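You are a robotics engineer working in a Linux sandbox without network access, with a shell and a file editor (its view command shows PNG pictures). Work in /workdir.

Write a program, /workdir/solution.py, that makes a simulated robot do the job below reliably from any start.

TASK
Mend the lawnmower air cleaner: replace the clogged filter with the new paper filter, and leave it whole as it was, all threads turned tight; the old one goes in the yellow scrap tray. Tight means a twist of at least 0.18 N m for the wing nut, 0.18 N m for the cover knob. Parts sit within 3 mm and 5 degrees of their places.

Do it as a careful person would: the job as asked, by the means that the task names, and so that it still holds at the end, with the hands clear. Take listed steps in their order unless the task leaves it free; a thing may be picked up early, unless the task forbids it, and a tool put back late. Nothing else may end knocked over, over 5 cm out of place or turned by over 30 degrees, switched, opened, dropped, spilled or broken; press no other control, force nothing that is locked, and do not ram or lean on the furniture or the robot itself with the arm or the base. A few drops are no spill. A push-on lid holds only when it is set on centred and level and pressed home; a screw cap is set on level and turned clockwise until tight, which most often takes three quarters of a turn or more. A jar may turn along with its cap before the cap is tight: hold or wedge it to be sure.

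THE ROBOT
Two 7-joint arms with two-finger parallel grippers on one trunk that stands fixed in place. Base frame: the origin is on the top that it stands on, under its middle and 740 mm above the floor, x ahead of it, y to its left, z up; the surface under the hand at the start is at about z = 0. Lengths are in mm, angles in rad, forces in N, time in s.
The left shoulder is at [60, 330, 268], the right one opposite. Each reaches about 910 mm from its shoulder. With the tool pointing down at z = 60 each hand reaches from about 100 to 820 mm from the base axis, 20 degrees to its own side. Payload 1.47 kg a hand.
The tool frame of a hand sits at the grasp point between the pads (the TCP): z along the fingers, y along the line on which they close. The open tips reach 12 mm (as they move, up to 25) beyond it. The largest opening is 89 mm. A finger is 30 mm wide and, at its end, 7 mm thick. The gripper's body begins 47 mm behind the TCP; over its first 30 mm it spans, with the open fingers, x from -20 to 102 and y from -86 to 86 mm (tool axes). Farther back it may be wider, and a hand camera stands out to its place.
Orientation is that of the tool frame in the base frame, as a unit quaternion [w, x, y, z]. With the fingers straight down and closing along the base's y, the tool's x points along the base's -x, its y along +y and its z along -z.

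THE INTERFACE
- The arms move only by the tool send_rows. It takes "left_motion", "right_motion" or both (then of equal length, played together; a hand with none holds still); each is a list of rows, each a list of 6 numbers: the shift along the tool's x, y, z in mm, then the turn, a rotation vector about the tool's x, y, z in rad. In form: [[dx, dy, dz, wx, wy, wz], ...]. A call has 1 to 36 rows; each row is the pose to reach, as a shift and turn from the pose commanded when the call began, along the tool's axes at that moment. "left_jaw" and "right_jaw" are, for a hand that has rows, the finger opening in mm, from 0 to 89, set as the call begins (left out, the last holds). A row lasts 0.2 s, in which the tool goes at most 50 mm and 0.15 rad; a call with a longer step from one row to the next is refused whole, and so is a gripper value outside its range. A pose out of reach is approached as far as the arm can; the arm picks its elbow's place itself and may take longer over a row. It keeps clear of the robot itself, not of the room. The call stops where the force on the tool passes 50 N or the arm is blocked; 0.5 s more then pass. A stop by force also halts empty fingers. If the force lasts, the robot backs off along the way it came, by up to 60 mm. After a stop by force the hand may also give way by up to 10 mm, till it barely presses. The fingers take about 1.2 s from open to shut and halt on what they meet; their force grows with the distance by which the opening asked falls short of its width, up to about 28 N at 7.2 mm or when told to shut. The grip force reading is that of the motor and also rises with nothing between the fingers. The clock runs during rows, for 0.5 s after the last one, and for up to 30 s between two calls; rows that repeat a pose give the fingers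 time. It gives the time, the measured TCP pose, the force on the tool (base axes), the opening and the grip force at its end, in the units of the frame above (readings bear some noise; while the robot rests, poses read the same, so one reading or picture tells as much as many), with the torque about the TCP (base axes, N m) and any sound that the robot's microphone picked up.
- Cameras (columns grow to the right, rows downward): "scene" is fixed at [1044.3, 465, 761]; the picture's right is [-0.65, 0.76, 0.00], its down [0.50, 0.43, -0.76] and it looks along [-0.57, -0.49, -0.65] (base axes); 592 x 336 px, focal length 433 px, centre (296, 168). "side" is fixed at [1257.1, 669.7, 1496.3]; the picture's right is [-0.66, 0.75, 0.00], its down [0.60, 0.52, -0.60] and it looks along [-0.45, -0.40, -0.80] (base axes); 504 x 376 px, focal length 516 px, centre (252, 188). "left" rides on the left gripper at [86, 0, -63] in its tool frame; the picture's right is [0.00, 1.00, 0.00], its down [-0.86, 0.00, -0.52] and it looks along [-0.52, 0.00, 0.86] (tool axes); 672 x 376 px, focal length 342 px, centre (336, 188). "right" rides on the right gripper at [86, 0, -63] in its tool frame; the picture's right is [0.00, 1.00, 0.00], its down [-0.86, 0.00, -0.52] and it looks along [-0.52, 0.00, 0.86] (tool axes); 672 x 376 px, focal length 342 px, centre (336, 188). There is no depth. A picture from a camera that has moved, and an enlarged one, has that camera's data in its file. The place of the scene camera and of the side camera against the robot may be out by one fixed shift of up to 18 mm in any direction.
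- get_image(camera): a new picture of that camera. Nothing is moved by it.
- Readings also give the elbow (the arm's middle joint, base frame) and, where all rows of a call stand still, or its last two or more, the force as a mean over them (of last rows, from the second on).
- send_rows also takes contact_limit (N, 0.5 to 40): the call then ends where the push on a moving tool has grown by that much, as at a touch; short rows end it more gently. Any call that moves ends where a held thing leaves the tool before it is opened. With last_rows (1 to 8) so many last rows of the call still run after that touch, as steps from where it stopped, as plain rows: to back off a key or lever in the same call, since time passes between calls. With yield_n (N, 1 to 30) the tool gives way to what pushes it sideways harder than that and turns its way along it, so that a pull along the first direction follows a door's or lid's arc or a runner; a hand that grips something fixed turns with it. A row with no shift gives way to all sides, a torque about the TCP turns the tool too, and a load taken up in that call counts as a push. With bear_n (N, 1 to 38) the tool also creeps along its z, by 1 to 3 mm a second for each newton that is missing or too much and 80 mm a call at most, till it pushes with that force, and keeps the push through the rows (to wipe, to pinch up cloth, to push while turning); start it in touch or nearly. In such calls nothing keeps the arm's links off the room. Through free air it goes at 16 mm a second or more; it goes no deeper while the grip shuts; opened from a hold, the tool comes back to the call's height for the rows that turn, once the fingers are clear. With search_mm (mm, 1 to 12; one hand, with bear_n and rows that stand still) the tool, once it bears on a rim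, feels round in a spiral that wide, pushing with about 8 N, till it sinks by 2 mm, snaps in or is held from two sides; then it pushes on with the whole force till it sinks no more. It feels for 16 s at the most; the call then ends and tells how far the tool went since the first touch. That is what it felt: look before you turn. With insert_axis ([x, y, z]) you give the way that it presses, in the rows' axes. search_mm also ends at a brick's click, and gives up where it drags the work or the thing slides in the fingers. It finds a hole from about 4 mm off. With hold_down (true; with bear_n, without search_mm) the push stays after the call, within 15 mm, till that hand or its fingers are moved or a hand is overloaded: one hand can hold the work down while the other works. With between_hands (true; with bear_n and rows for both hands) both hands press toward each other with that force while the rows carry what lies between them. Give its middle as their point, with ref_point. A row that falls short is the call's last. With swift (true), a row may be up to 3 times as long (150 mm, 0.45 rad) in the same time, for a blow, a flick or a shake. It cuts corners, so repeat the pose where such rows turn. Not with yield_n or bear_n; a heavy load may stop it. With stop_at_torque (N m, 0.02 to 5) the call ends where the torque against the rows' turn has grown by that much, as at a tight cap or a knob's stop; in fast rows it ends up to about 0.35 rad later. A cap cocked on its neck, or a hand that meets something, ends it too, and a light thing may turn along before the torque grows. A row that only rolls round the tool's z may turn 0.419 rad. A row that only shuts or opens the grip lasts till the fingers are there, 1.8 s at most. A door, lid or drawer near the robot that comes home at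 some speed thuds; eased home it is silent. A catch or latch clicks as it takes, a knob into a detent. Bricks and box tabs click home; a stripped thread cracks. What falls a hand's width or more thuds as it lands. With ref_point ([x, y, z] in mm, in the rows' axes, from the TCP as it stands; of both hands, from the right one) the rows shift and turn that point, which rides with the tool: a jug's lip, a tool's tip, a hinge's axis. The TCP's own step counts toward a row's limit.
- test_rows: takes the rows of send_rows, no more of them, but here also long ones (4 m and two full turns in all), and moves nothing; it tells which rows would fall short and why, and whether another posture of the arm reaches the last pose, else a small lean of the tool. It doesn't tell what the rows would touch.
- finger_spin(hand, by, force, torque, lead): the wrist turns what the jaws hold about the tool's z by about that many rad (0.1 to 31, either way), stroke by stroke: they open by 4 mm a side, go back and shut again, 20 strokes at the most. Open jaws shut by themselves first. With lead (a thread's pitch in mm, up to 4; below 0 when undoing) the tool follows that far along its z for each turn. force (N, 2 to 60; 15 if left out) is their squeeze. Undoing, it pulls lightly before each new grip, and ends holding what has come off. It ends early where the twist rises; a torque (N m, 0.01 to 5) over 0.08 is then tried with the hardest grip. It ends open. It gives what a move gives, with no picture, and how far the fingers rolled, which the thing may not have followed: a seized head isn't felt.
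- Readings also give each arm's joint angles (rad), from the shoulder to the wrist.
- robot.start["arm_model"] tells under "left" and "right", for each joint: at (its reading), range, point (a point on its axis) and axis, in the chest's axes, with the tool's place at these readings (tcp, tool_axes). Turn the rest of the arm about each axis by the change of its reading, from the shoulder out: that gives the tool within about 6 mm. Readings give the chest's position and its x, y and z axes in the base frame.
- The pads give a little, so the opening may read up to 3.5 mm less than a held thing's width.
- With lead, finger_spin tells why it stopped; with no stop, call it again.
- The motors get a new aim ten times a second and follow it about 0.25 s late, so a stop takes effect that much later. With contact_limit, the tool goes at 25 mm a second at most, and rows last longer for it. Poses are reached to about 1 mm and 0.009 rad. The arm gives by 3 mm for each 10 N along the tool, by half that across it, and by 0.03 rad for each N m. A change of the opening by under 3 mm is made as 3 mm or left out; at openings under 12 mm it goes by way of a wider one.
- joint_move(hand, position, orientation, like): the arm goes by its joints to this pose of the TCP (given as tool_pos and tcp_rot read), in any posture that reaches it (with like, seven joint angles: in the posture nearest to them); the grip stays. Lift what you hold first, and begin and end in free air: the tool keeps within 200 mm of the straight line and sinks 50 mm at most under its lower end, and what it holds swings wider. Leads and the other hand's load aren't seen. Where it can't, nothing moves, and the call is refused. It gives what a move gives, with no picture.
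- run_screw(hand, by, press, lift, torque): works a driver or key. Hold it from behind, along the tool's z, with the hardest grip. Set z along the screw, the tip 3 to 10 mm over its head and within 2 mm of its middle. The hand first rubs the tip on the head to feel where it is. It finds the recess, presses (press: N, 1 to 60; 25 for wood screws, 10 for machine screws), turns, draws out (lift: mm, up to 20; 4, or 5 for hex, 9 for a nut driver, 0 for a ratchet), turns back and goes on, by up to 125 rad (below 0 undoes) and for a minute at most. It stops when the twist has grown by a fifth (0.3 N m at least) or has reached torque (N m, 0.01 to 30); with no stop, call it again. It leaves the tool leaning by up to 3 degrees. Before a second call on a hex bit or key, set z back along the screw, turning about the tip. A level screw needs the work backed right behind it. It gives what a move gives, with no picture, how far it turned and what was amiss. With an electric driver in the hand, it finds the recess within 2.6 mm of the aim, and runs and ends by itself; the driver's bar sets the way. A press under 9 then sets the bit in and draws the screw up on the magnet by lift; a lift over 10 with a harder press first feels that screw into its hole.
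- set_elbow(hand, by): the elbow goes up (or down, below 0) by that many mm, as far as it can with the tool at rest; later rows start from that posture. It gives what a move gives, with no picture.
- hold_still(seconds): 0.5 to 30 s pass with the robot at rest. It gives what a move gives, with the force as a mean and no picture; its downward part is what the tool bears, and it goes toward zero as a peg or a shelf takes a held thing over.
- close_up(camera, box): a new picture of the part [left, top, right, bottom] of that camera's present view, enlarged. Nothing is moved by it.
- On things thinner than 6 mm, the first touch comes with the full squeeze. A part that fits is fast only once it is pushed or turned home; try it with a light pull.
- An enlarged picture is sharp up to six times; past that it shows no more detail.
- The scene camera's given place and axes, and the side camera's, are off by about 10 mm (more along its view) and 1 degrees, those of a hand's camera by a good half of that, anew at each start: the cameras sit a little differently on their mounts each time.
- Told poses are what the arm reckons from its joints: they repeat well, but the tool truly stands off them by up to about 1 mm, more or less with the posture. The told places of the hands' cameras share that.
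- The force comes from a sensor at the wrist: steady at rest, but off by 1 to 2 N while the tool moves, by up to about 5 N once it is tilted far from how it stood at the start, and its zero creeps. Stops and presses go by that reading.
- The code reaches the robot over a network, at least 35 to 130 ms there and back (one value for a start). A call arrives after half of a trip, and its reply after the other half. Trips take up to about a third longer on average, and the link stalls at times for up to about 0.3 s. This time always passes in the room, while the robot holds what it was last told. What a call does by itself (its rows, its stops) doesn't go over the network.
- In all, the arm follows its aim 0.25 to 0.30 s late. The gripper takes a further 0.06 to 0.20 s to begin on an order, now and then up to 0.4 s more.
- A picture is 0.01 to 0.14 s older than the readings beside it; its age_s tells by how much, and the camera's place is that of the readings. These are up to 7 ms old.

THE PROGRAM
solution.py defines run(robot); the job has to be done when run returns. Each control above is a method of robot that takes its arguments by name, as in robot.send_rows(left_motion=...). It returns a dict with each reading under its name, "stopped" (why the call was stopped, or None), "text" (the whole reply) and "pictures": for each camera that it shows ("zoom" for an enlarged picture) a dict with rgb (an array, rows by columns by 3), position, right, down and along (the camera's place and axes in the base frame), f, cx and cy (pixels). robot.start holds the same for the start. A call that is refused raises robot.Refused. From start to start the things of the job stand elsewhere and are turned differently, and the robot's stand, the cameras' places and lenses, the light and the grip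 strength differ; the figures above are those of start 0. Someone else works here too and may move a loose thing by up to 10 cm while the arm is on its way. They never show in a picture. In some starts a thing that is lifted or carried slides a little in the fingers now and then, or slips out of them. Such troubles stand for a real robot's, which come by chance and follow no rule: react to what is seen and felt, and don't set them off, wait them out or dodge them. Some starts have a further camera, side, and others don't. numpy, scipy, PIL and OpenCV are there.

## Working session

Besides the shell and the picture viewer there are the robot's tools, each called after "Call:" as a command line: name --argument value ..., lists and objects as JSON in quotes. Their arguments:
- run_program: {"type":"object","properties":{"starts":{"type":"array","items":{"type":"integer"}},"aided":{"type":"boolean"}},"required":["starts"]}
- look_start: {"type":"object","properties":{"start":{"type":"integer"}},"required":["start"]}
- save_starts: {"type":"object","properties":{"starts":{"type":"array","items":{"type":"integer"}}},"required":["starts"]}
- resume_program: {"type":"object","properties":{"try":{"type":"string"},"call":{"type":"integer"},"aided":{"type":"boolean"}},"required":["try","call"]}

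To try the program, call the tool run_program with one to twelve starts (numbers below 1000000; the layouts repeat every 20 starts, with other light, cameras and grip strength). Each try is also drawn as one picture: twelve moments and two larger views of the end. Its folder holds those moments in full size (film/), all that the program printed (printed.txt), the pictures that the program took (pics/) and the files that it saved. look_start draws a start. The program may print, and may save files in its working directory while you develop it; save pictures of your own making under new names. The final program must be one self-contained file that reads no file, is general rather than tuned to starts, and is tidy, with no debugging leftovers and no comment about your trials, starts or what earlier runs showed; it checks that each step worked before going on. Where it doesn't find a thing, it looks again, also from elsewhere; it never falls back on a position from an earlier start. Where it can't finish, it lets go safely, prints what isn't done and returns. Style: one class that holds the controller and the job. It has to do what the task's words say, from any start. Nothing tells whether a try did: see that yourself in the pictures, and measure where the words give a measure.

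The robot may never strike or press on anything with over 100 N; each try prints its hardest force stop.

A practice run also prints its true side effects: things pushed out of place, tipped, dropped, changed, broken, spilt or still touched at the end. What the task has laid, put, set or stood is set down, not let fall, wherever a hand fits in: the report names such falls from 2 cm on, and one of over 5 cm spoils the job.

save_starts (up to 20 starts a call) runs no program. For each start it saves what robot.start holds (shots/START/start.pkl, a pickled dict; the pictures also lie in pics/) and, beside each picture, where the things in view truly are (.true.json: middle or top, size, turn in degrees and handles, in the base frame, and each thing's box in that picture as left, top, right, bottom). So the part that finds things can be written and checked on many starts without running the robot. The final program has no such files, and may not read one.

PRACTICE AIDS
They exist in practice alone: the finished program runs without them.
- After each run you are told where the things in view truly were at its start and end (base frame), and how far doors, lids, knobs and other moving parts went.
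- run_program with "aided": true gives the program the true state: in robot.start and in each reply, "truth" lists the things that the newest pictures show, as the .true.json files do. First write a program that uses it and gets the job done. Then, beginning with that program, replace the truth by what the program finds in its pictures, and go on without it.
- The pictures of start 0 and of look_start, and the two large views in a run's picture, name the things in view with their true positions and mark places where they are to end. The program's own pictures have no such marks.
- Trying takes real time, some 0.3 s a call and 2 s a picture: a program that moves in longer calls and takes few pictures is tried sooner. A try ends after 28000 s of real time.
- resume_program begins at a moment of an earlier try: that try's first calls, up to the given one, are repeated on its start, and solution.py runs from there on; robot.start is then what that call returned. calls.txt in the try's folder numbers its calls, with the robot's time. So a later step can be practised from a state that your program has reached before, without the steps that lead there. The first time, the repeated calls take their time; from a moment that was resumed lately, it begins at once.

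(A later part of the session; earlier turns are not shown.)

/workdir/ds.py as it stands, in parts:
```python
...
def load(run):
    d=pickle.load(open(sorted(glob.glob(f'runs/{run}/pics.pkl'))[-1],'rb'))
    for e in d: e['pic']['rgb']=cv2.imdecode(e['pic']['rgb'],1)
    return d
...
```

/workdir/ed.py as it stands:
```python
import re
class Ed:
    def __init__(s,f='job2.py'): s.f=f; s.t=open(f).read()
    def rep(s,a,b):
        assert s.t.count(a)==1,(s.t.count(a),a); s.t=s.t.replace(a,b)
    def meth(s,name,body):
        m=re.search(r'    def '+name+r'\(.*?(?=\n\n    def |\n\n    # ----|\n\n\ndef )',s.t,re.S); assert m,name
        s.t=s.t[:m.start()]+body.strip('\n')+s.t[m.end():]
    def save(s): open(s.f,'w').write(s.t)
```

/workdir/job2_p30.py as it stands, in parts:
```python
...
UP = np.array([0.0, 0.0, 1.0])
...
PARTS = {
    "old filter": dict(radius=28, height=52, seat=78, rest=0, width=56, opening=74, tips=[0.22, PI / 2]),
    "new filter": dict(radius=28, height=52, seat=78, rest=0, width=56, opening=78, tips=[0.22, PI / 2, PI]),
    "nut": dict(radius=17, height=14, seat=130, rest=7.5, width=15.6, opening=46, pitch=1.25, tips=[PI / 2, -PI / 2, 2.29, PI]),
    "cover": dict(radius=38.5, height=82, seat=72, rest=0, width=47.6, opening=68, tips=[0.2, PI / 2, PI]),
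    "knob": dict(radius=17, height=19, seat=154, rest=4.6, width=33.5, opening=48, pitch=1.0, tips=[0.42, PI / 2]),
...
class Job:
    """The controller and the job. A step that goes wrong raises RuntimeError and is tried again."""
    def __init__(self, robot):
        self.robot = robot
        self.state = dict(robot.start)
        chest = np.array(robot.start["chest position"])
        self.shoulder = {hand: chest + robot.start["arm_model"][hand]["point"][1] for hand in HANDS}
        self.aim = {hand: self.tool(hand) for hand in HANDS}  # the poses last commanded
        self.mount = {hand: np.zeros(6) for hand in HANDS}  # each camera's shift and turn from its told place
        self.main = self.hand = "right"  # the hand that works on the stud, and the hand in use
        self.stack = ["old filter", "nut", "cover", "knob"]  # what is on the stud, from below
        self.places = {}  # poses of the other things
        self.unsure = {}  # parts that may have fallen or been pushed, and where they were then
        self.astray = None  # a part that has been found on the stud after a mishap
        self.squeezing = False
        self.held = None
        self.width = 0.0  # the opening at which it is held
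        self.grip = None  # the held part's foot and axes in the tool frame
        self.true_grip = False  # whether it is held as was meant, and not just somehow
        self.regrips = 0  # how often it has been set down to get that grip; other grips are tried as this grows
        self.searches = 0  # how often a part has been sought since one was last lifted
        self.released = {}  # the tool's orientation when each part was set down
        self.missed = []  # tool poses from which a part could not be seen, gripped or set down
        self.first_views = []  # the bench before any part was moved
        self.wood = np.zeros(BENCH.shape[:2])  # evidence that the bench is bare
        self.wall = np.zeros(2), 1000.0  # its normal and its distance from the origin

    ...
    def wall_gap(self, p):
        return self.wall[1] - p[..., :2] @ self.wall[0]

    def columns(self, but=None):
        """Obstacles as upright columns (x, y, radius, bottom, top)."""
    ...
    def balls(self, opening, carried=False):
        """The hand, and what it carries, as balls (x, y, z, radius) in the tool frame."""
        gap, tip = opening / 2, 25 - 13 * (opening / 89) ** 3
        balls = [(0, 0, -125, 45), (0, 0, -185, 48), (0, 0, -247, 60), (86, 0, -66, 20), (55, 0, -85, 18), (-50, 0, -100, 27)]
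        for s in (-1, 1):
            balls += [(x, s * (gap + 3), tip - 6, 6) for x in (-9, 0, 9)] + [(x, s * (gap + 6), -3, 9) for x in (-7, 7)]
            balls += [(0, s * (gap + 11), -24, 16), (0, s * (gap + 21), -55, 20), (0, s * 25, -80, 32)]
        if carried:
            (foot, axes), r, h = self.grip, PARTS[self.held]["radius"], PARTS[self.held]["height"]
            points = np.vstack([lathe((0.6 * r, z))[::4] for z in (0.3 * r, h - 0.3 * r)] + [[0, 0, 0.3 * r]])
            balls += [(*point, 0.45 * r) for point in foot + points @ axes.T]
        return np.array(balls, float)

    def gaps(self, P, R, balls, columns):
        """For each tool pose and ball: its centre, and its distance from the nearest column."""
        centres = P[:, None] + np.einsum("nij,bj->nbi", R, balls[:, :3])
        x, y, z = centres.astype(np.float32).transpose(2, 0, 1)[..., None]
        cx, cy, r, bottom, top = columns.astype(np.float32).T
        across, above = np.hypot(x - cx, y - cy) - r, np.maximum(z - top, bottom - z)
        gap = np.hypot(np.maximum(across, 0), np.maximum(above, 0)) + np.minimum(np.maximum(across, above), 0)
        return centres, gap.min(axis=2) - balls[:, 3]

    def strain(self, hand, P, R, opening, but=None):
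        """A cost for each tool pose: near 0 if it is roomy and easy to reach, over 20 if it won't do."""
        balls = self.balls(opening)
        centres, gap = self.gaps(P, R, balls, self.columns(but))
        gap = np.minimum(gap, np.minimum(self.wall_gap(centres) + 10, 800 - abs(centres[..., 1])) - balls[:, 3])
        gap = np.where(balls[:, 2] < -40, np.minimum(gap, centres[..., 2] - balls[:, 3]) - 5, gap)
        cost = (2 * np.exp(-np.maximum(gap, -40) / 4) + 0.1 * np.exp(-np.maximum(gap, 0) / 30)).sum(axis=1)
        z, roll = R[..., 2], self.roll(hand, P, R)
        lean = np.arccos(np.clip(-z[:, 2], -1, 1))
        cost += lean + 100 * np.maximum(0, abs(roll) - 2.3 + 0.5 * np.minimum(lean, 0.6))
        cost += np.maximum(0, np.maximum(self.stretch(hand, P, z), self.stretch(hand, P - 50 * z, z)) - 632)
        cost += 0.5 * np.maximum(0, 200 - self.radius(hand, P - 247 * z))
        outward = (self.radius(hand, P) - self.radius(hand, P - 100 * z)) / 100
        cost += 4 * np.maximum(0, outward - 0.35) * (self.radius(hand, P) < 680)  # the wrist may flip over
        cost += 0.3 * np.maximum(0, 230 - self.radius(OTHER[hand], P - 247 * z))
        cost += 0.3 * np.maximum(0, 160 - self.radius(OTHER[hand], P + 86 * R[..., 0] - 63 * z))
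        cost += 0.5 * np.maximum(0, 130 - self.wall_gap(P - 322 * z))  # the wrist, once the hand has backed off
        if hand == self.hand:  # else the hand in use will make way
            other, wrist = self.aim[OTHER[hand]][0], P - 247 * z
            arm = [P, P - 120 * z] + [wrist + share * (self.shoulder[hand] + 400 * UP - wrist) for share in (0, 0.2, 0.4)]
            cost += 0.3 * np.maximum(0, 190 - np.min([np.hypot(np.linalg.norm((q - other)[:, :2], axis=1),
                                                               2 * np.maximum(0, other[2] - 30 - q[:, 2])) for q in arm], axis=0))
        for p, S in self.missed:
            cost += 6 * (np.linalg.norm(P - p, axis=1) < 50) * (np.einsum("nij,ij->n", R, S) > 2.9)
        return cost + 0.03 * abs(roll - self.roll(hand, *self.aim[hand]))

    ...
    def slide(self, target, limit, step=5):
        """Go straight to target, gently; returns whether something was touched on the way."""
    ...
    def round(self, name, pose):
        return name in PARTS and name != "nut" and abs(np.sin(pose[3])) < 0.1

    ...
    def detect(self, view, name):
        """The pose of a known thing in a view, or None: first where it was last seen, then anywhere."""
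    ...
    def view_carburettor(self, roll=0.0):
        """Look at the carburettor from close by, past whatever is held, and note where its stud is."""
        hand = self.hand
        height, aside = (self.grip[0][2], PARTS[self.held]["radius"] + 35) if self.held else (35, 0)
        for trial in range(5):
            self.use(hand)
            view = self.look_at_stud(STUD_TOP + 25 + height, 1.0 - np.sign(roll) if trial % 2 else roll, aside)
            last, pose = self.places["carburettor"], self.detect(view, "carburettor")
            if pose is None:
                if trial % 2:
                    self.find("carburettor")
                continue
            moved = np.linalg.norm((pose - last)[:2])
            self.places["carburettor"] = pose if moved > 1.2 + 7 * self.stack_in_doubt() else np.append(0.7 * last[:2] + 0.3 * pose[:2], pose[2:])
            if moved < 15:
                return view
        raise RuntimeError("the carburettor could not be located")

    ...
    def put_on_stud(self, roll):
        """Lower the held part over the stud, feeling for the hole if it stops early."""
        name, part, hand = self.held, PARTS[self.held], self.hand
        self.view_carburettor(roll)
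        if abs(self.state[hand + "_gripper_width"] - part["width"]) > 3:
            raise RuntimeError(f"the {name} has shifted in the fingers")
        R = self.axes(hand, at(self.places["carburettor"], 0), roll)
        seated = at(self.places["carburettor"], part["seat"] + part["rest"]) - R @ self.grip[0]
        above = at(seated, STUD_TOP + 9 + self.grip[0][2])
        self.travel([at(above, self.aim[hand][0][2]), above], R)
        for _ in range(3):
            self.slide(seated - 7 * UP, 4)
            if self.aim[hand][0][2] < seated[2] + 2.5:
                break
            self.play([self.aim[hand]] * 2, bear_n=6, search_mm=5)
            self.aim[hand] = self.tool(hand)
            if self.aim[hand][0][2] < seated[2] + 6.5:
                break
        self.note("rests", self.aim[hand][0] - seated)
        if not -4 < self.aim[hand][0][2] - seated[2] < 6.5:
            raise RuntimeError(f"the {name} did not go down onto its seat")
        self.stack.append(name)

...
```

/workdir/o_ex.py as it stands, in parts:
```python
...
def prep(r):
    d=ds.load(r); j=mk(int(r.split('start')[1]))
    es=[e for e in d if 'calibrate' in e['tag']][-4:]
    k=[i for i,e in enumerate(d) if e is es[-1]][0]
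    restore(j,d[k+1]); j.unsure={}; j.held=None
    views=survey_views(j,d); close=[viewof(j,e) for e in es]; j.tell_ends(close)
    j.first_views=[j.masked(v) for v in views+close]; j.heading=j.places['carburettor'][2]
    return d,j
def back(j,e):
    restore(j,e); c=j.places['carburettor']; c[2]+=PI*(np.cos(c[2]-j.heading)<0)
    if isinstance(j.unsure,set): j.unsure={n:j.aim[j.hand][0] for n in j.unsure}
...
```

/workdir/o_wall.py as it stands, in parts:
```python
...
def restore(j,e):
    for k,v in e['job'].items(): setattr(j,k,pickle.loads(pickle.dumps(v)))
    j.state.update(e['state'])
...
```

View /workdir/runs/062_start315/mine.png

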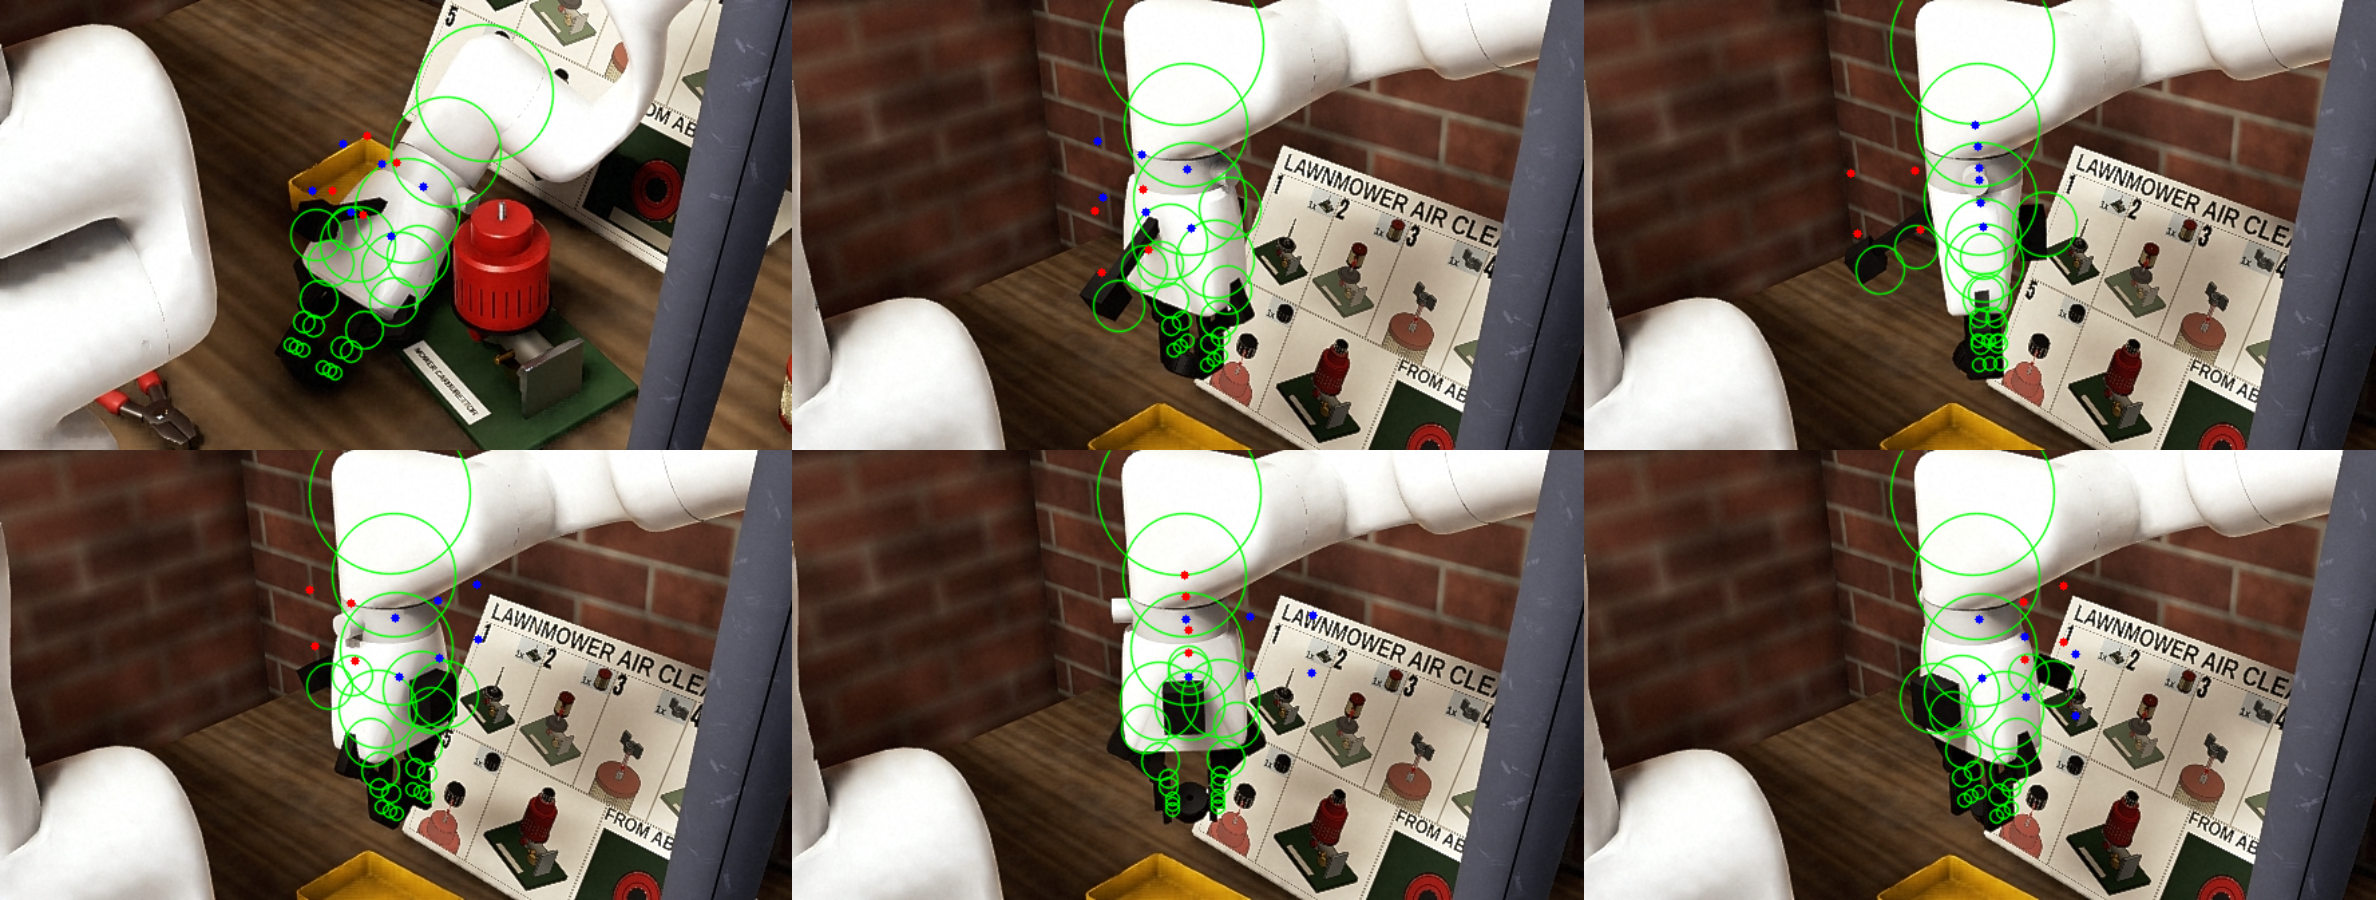

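```bash
cd /workdir && cat > p35.py <<'E'
from ed import Ed
e=Ed()
e.rep('''(55, 0, -85, 18), (-50, 0, -100, 27)]
''','''(55, 0, -85, 18), (-50, 0, -100, 27),
                 (0, -48, -150, 14)]
''')
e.rep('''        balls = self.balls(opening)
        centres, gap = self.gaps(P, R, balls, self.columns(but))
''','''        balls, columns, knuckle = self.balls(opening), self.columns(but), min(65, opening / 2 + 30)
        swept = [(x, y, -55 - back, 20) for x, y in ((86, 0), (0, knuckle), (0, -knuckle)) for back in (40, 80)]  # going in and out
        balls = np.vstack([balls, swept])
        centres, gap = self.gaps(P, R, balls, columns)
''')
e.rep('''        cost += 0.5 * np.maximum(0, 130 - self.wall_gap(P - 322 * z))  # the wrist, once the hand has backed off
''','''        cost += 0.5 * np.maximum(0, 130 - self.wall_gap(P - 322 * z))  # the wrist, once the hand has backed off
        aside = np.cross(self.shoulder[hand] + 250 * UP - P + 247 * z, z)
        aside /= np.linalg.norm(aside, axis=1)[:, None]
        housing = P - 247 * z + 76 * np.cross(z, aside) + 55 * aside  # of the wrist's motor
        cost += 0.5 * np.maximum(0, 60 - self.gaps(housing, R, np.zeros((1, 4)), columns[columns[:, 4] < 300])[1][:, 0])
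''')
e.rep('''            last, pose = self.places["carburettor"], self.detect(view, "carburettor")
            if pose is None:
''','''            last, pose = self.places["carburettor"], self.detect(view, "carburettor")
            if pose is None and trial and self.stack and not self.held:  # its topmost part may have been knocked askew
                self.astray = self.stack[-1]
                pose = self.detect(view, "carburettor")
            if pose is None:
''')
e.rep('''            self.slide(seated - 7 * UP, 4)
''','''            self.slide(seated - 7 * UP, 4, 2 if "pitch" in part else 5)
''')
e.rep('''a part that has been found on the stud after a mishap''','''a part on the stud that may sit there askew or loose, after a mishap''')
e.save()
E
python p35.py && cat res.py mkres.py x6c.py && cat > t_sw.py <<'E'
from o_ex import *
d,j=prep('060_start315')
e=[e for e in d if e['n']==116][0]; back(j,e); j.unsure={}
R=Rotation.from_quat([0.343,0.821,0.174,-0.422]).as_matrix(); p=np.array([304.2,195.7,26.9])
print(j.strain('right',p[None],R[None],47.5,'knob'))
import job2_p30 as old
print(old.Job.strain(j,'right',p[None],R[None],47.5,'knob'))
# cost change for ordinary poses in earlier runs
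import glob
for r in sorted(glob.glob('runs/060_*')+glob.glob('runs/058_*')):
    if '305' in r: continue
    d=ds.load(r[5:]); out=[]
    for e in d:
        if e['job'] and ('pick/locate' in e['tag'] or 'set_down/locate' in e['tag'] or 'look_at_stud' in e['tag']) and 'carburettor' in e['job']['places']:
            restore(j,e); p,R=j.aim[j.hand]; p=p+R[:,2]*(45 if 'pick/locate' in e['tag'] else 78 if 'set_down/locate' in e['tag'] else 0)
            near=min([n for n in j.places if n in PARTS],key=lambda n:np.linalg.norm((j.places[n][:2]-p[:2])),default=None)
            w=e['state'][j.hand+'_gripper_width']
            a=j.strain(j.hand,p[None],R[None],w,near)[0]; b=old.Job.strain(j,j.hand,p[None],R[None],w,near)[0]
            if a-b>0.5: out.append((e['n'],e['tag'][-22:],round(b,1),round(a,1)))
    print(r,out)
E
python t_sw.py 2>&1 | sed 's/np.float64//g; s/np.float32//g' | cut -c1-300
```

```text
def resumed(robot,cls):
    start,S,truth=pickle.load(open('/workdir/res.pkl','rb'))
    class R:
        Refused=robot.Refused
        def __getattr__(s,k): return getattr(robot,k)
    r=R(); r.start={**start,**robot.start,'pictures':{}}
    spy=Spy(r); spy.truth.update(truth); job=cls(spy); spy.job=job
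    for k,v in S.items(): setattr(job,k,v)
    return spy,job
def guarded(spy,job,f):
    t0=time.process_time()
    try: f()
    except Exception as e: print('CRASH',spy.n,repr(e)[:200],[(x.name,x.lineno) for x in traceback.extract_tb(e.__traceback__)][-4:])
    print('calls',spy.n,'sim',spy.t,'cpu',round(time.process_time()-t0)); pickle.dump(spy.pics,open('pics.pkl','wb'))
# mkres.py RUN N : dump the job's state at picture call N to res.pkl (for resume experiments)
from o_ex import *
run,n=sys.argv[1],int(sys.argv[2]); d,j=prep(run); e=[e for e in d if e['n']==n][-1]; back(j,e)
fv=[dict(v,rgb=v['rgb'].astype('u1'),maps={k:m for k,m in v['maps'].items() if k in('red','grey','black','wood')}) for v in j.first_views]
S={k:getattr(j,k) for k in ('mount','main','hand','stack','places','unsure','held','grip','aim','wall')}
S.update(first_views=fv,wood=sum(j.from_above(v,v['maps']['wood'],0,BENCH) for v in fv))
start={k:v for k,v in j.robot.start.items() if k not in('pictures','truth')}; start.update(e['state'])
pickle.dump((start,S,e['truth']),open('res.pkl','wb')); print(e['tag'],j.unsure,{k:np.round(p,1) for k,p in j.places.items()})

def run(robot):
    spy,j=resumed(robot,Dropper); j.left=0
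    def f():
        j.attempt(j.remove,'cover'); j.look(); print(spy.truth['cover']['centre'],spy.truth['cover']['tilt'],spy.truth['carburettor']['centre'])
    guarded(spy,j,f)
[24.50917879]
[2.6743279]
runs/058_start300 []
runs/058_start301 []
runs/058_start302 []
runs/058_start303 []
runs/058_start306 []
runs/058_start308 []
runs/058_start309 []
runs/058_start311 []
runs/058_start313 []
runs/058_start314 []
runs/058_start317 []
runs/060_start111 []
runs/060_start304 []
runs/060_start307 []
runs/060_start308 []
runs/060_start310 []
runs/060_start312 []
runs/060_start315 []
runs/060_start316 []
runs/060_start319 []
runs/060_start322 []
runs/060_start325 []
runs/060_start328 []
```

```bash
cd /workdir && python mkres.py 060_start315 195 && cat job2.py dbg2.py har2.py res.py x6c.py > solution.py
```

```text
remove/set_down/locate/look {} {'leaflet': array([589.3, -82.8,  -2.4,   0. ,   0. ]), 'carburettor': array([300.5,  45.3,   3.7,   0. ,   0. ]), 'tray': array([515.4, 147.8,   0.8,   0. ,   0. ]), 'new filter': array([ 221.8, -199.3,    0. ,    0. ,    0. ]), 'knob': array([290., 210.,  -0.,   0.,   0.])}
```

Call:
resume_program --try "060_start315" --call 195 --aided true

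```text
start 315: the program ran to its end; ended at 453 s after 63 calls; force stops 0; side effects: none; picture: runs/063_start315/film.png
truly, at the start (base frame, mm): mower carburettor middle [301.0, 45.0, 84.0], turned -149.0 degrees; paper filter middle [222.0, -199.0, 26.0], turned -179.0 degrees; air filter cover middle [301.0, 45.0, 113.0], turned -149.0 degrees; cover knob middle [301.0, 45.0, 163.0], turned -149.0 degrees; yellow scrap tray top [515.0, 150.0, 4.0], turned -135.0 degrees; leaflet middle [592.0, -81.0, 133.0], turned -140.0 degrees; yellow scrap tray middle [515.0, 150.0, 18.0], turned -135.0 degrees; pliers middle [282.0, 355.0, 8.0], turned -137.0 degrees
truly, at the end (base frame, mm): mower carburettor middle [301.0, 45.0, 84.0], turned -149.0 degrees; paper filter middle [222.0, -199.0, 26.0], turned -179.0 degrees; air filter cover middle [170.0, -81.0, 41.0], turned -108.0 degrees; wing nut middle [301.0, 45.0, 137.0], turned -149.0 degrees; cover knob middle [297.0, 203.0, 10.0], turned 47.0 degrees; clogged filter middle [300.0, 45.0, 104.0], turned -149.0 degrees; yellow scrap tray top [515.0, 150.0, 4.0], turned -135.0 degrees; leaflet middle [592.0, -81.0, 133.0], turned -140.0 degrees; yellow scrap tray middle [515.0, 150.0, 18.0], turned -135.0 degrees
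 {c12 the cover slipped out of the fingers} {c28 the cover found no footing} 0[170.0, -81.0, 41.0] 0 [301.0, 45.0, 84.0]
calls 63 sim 452.9 cpu 7
```

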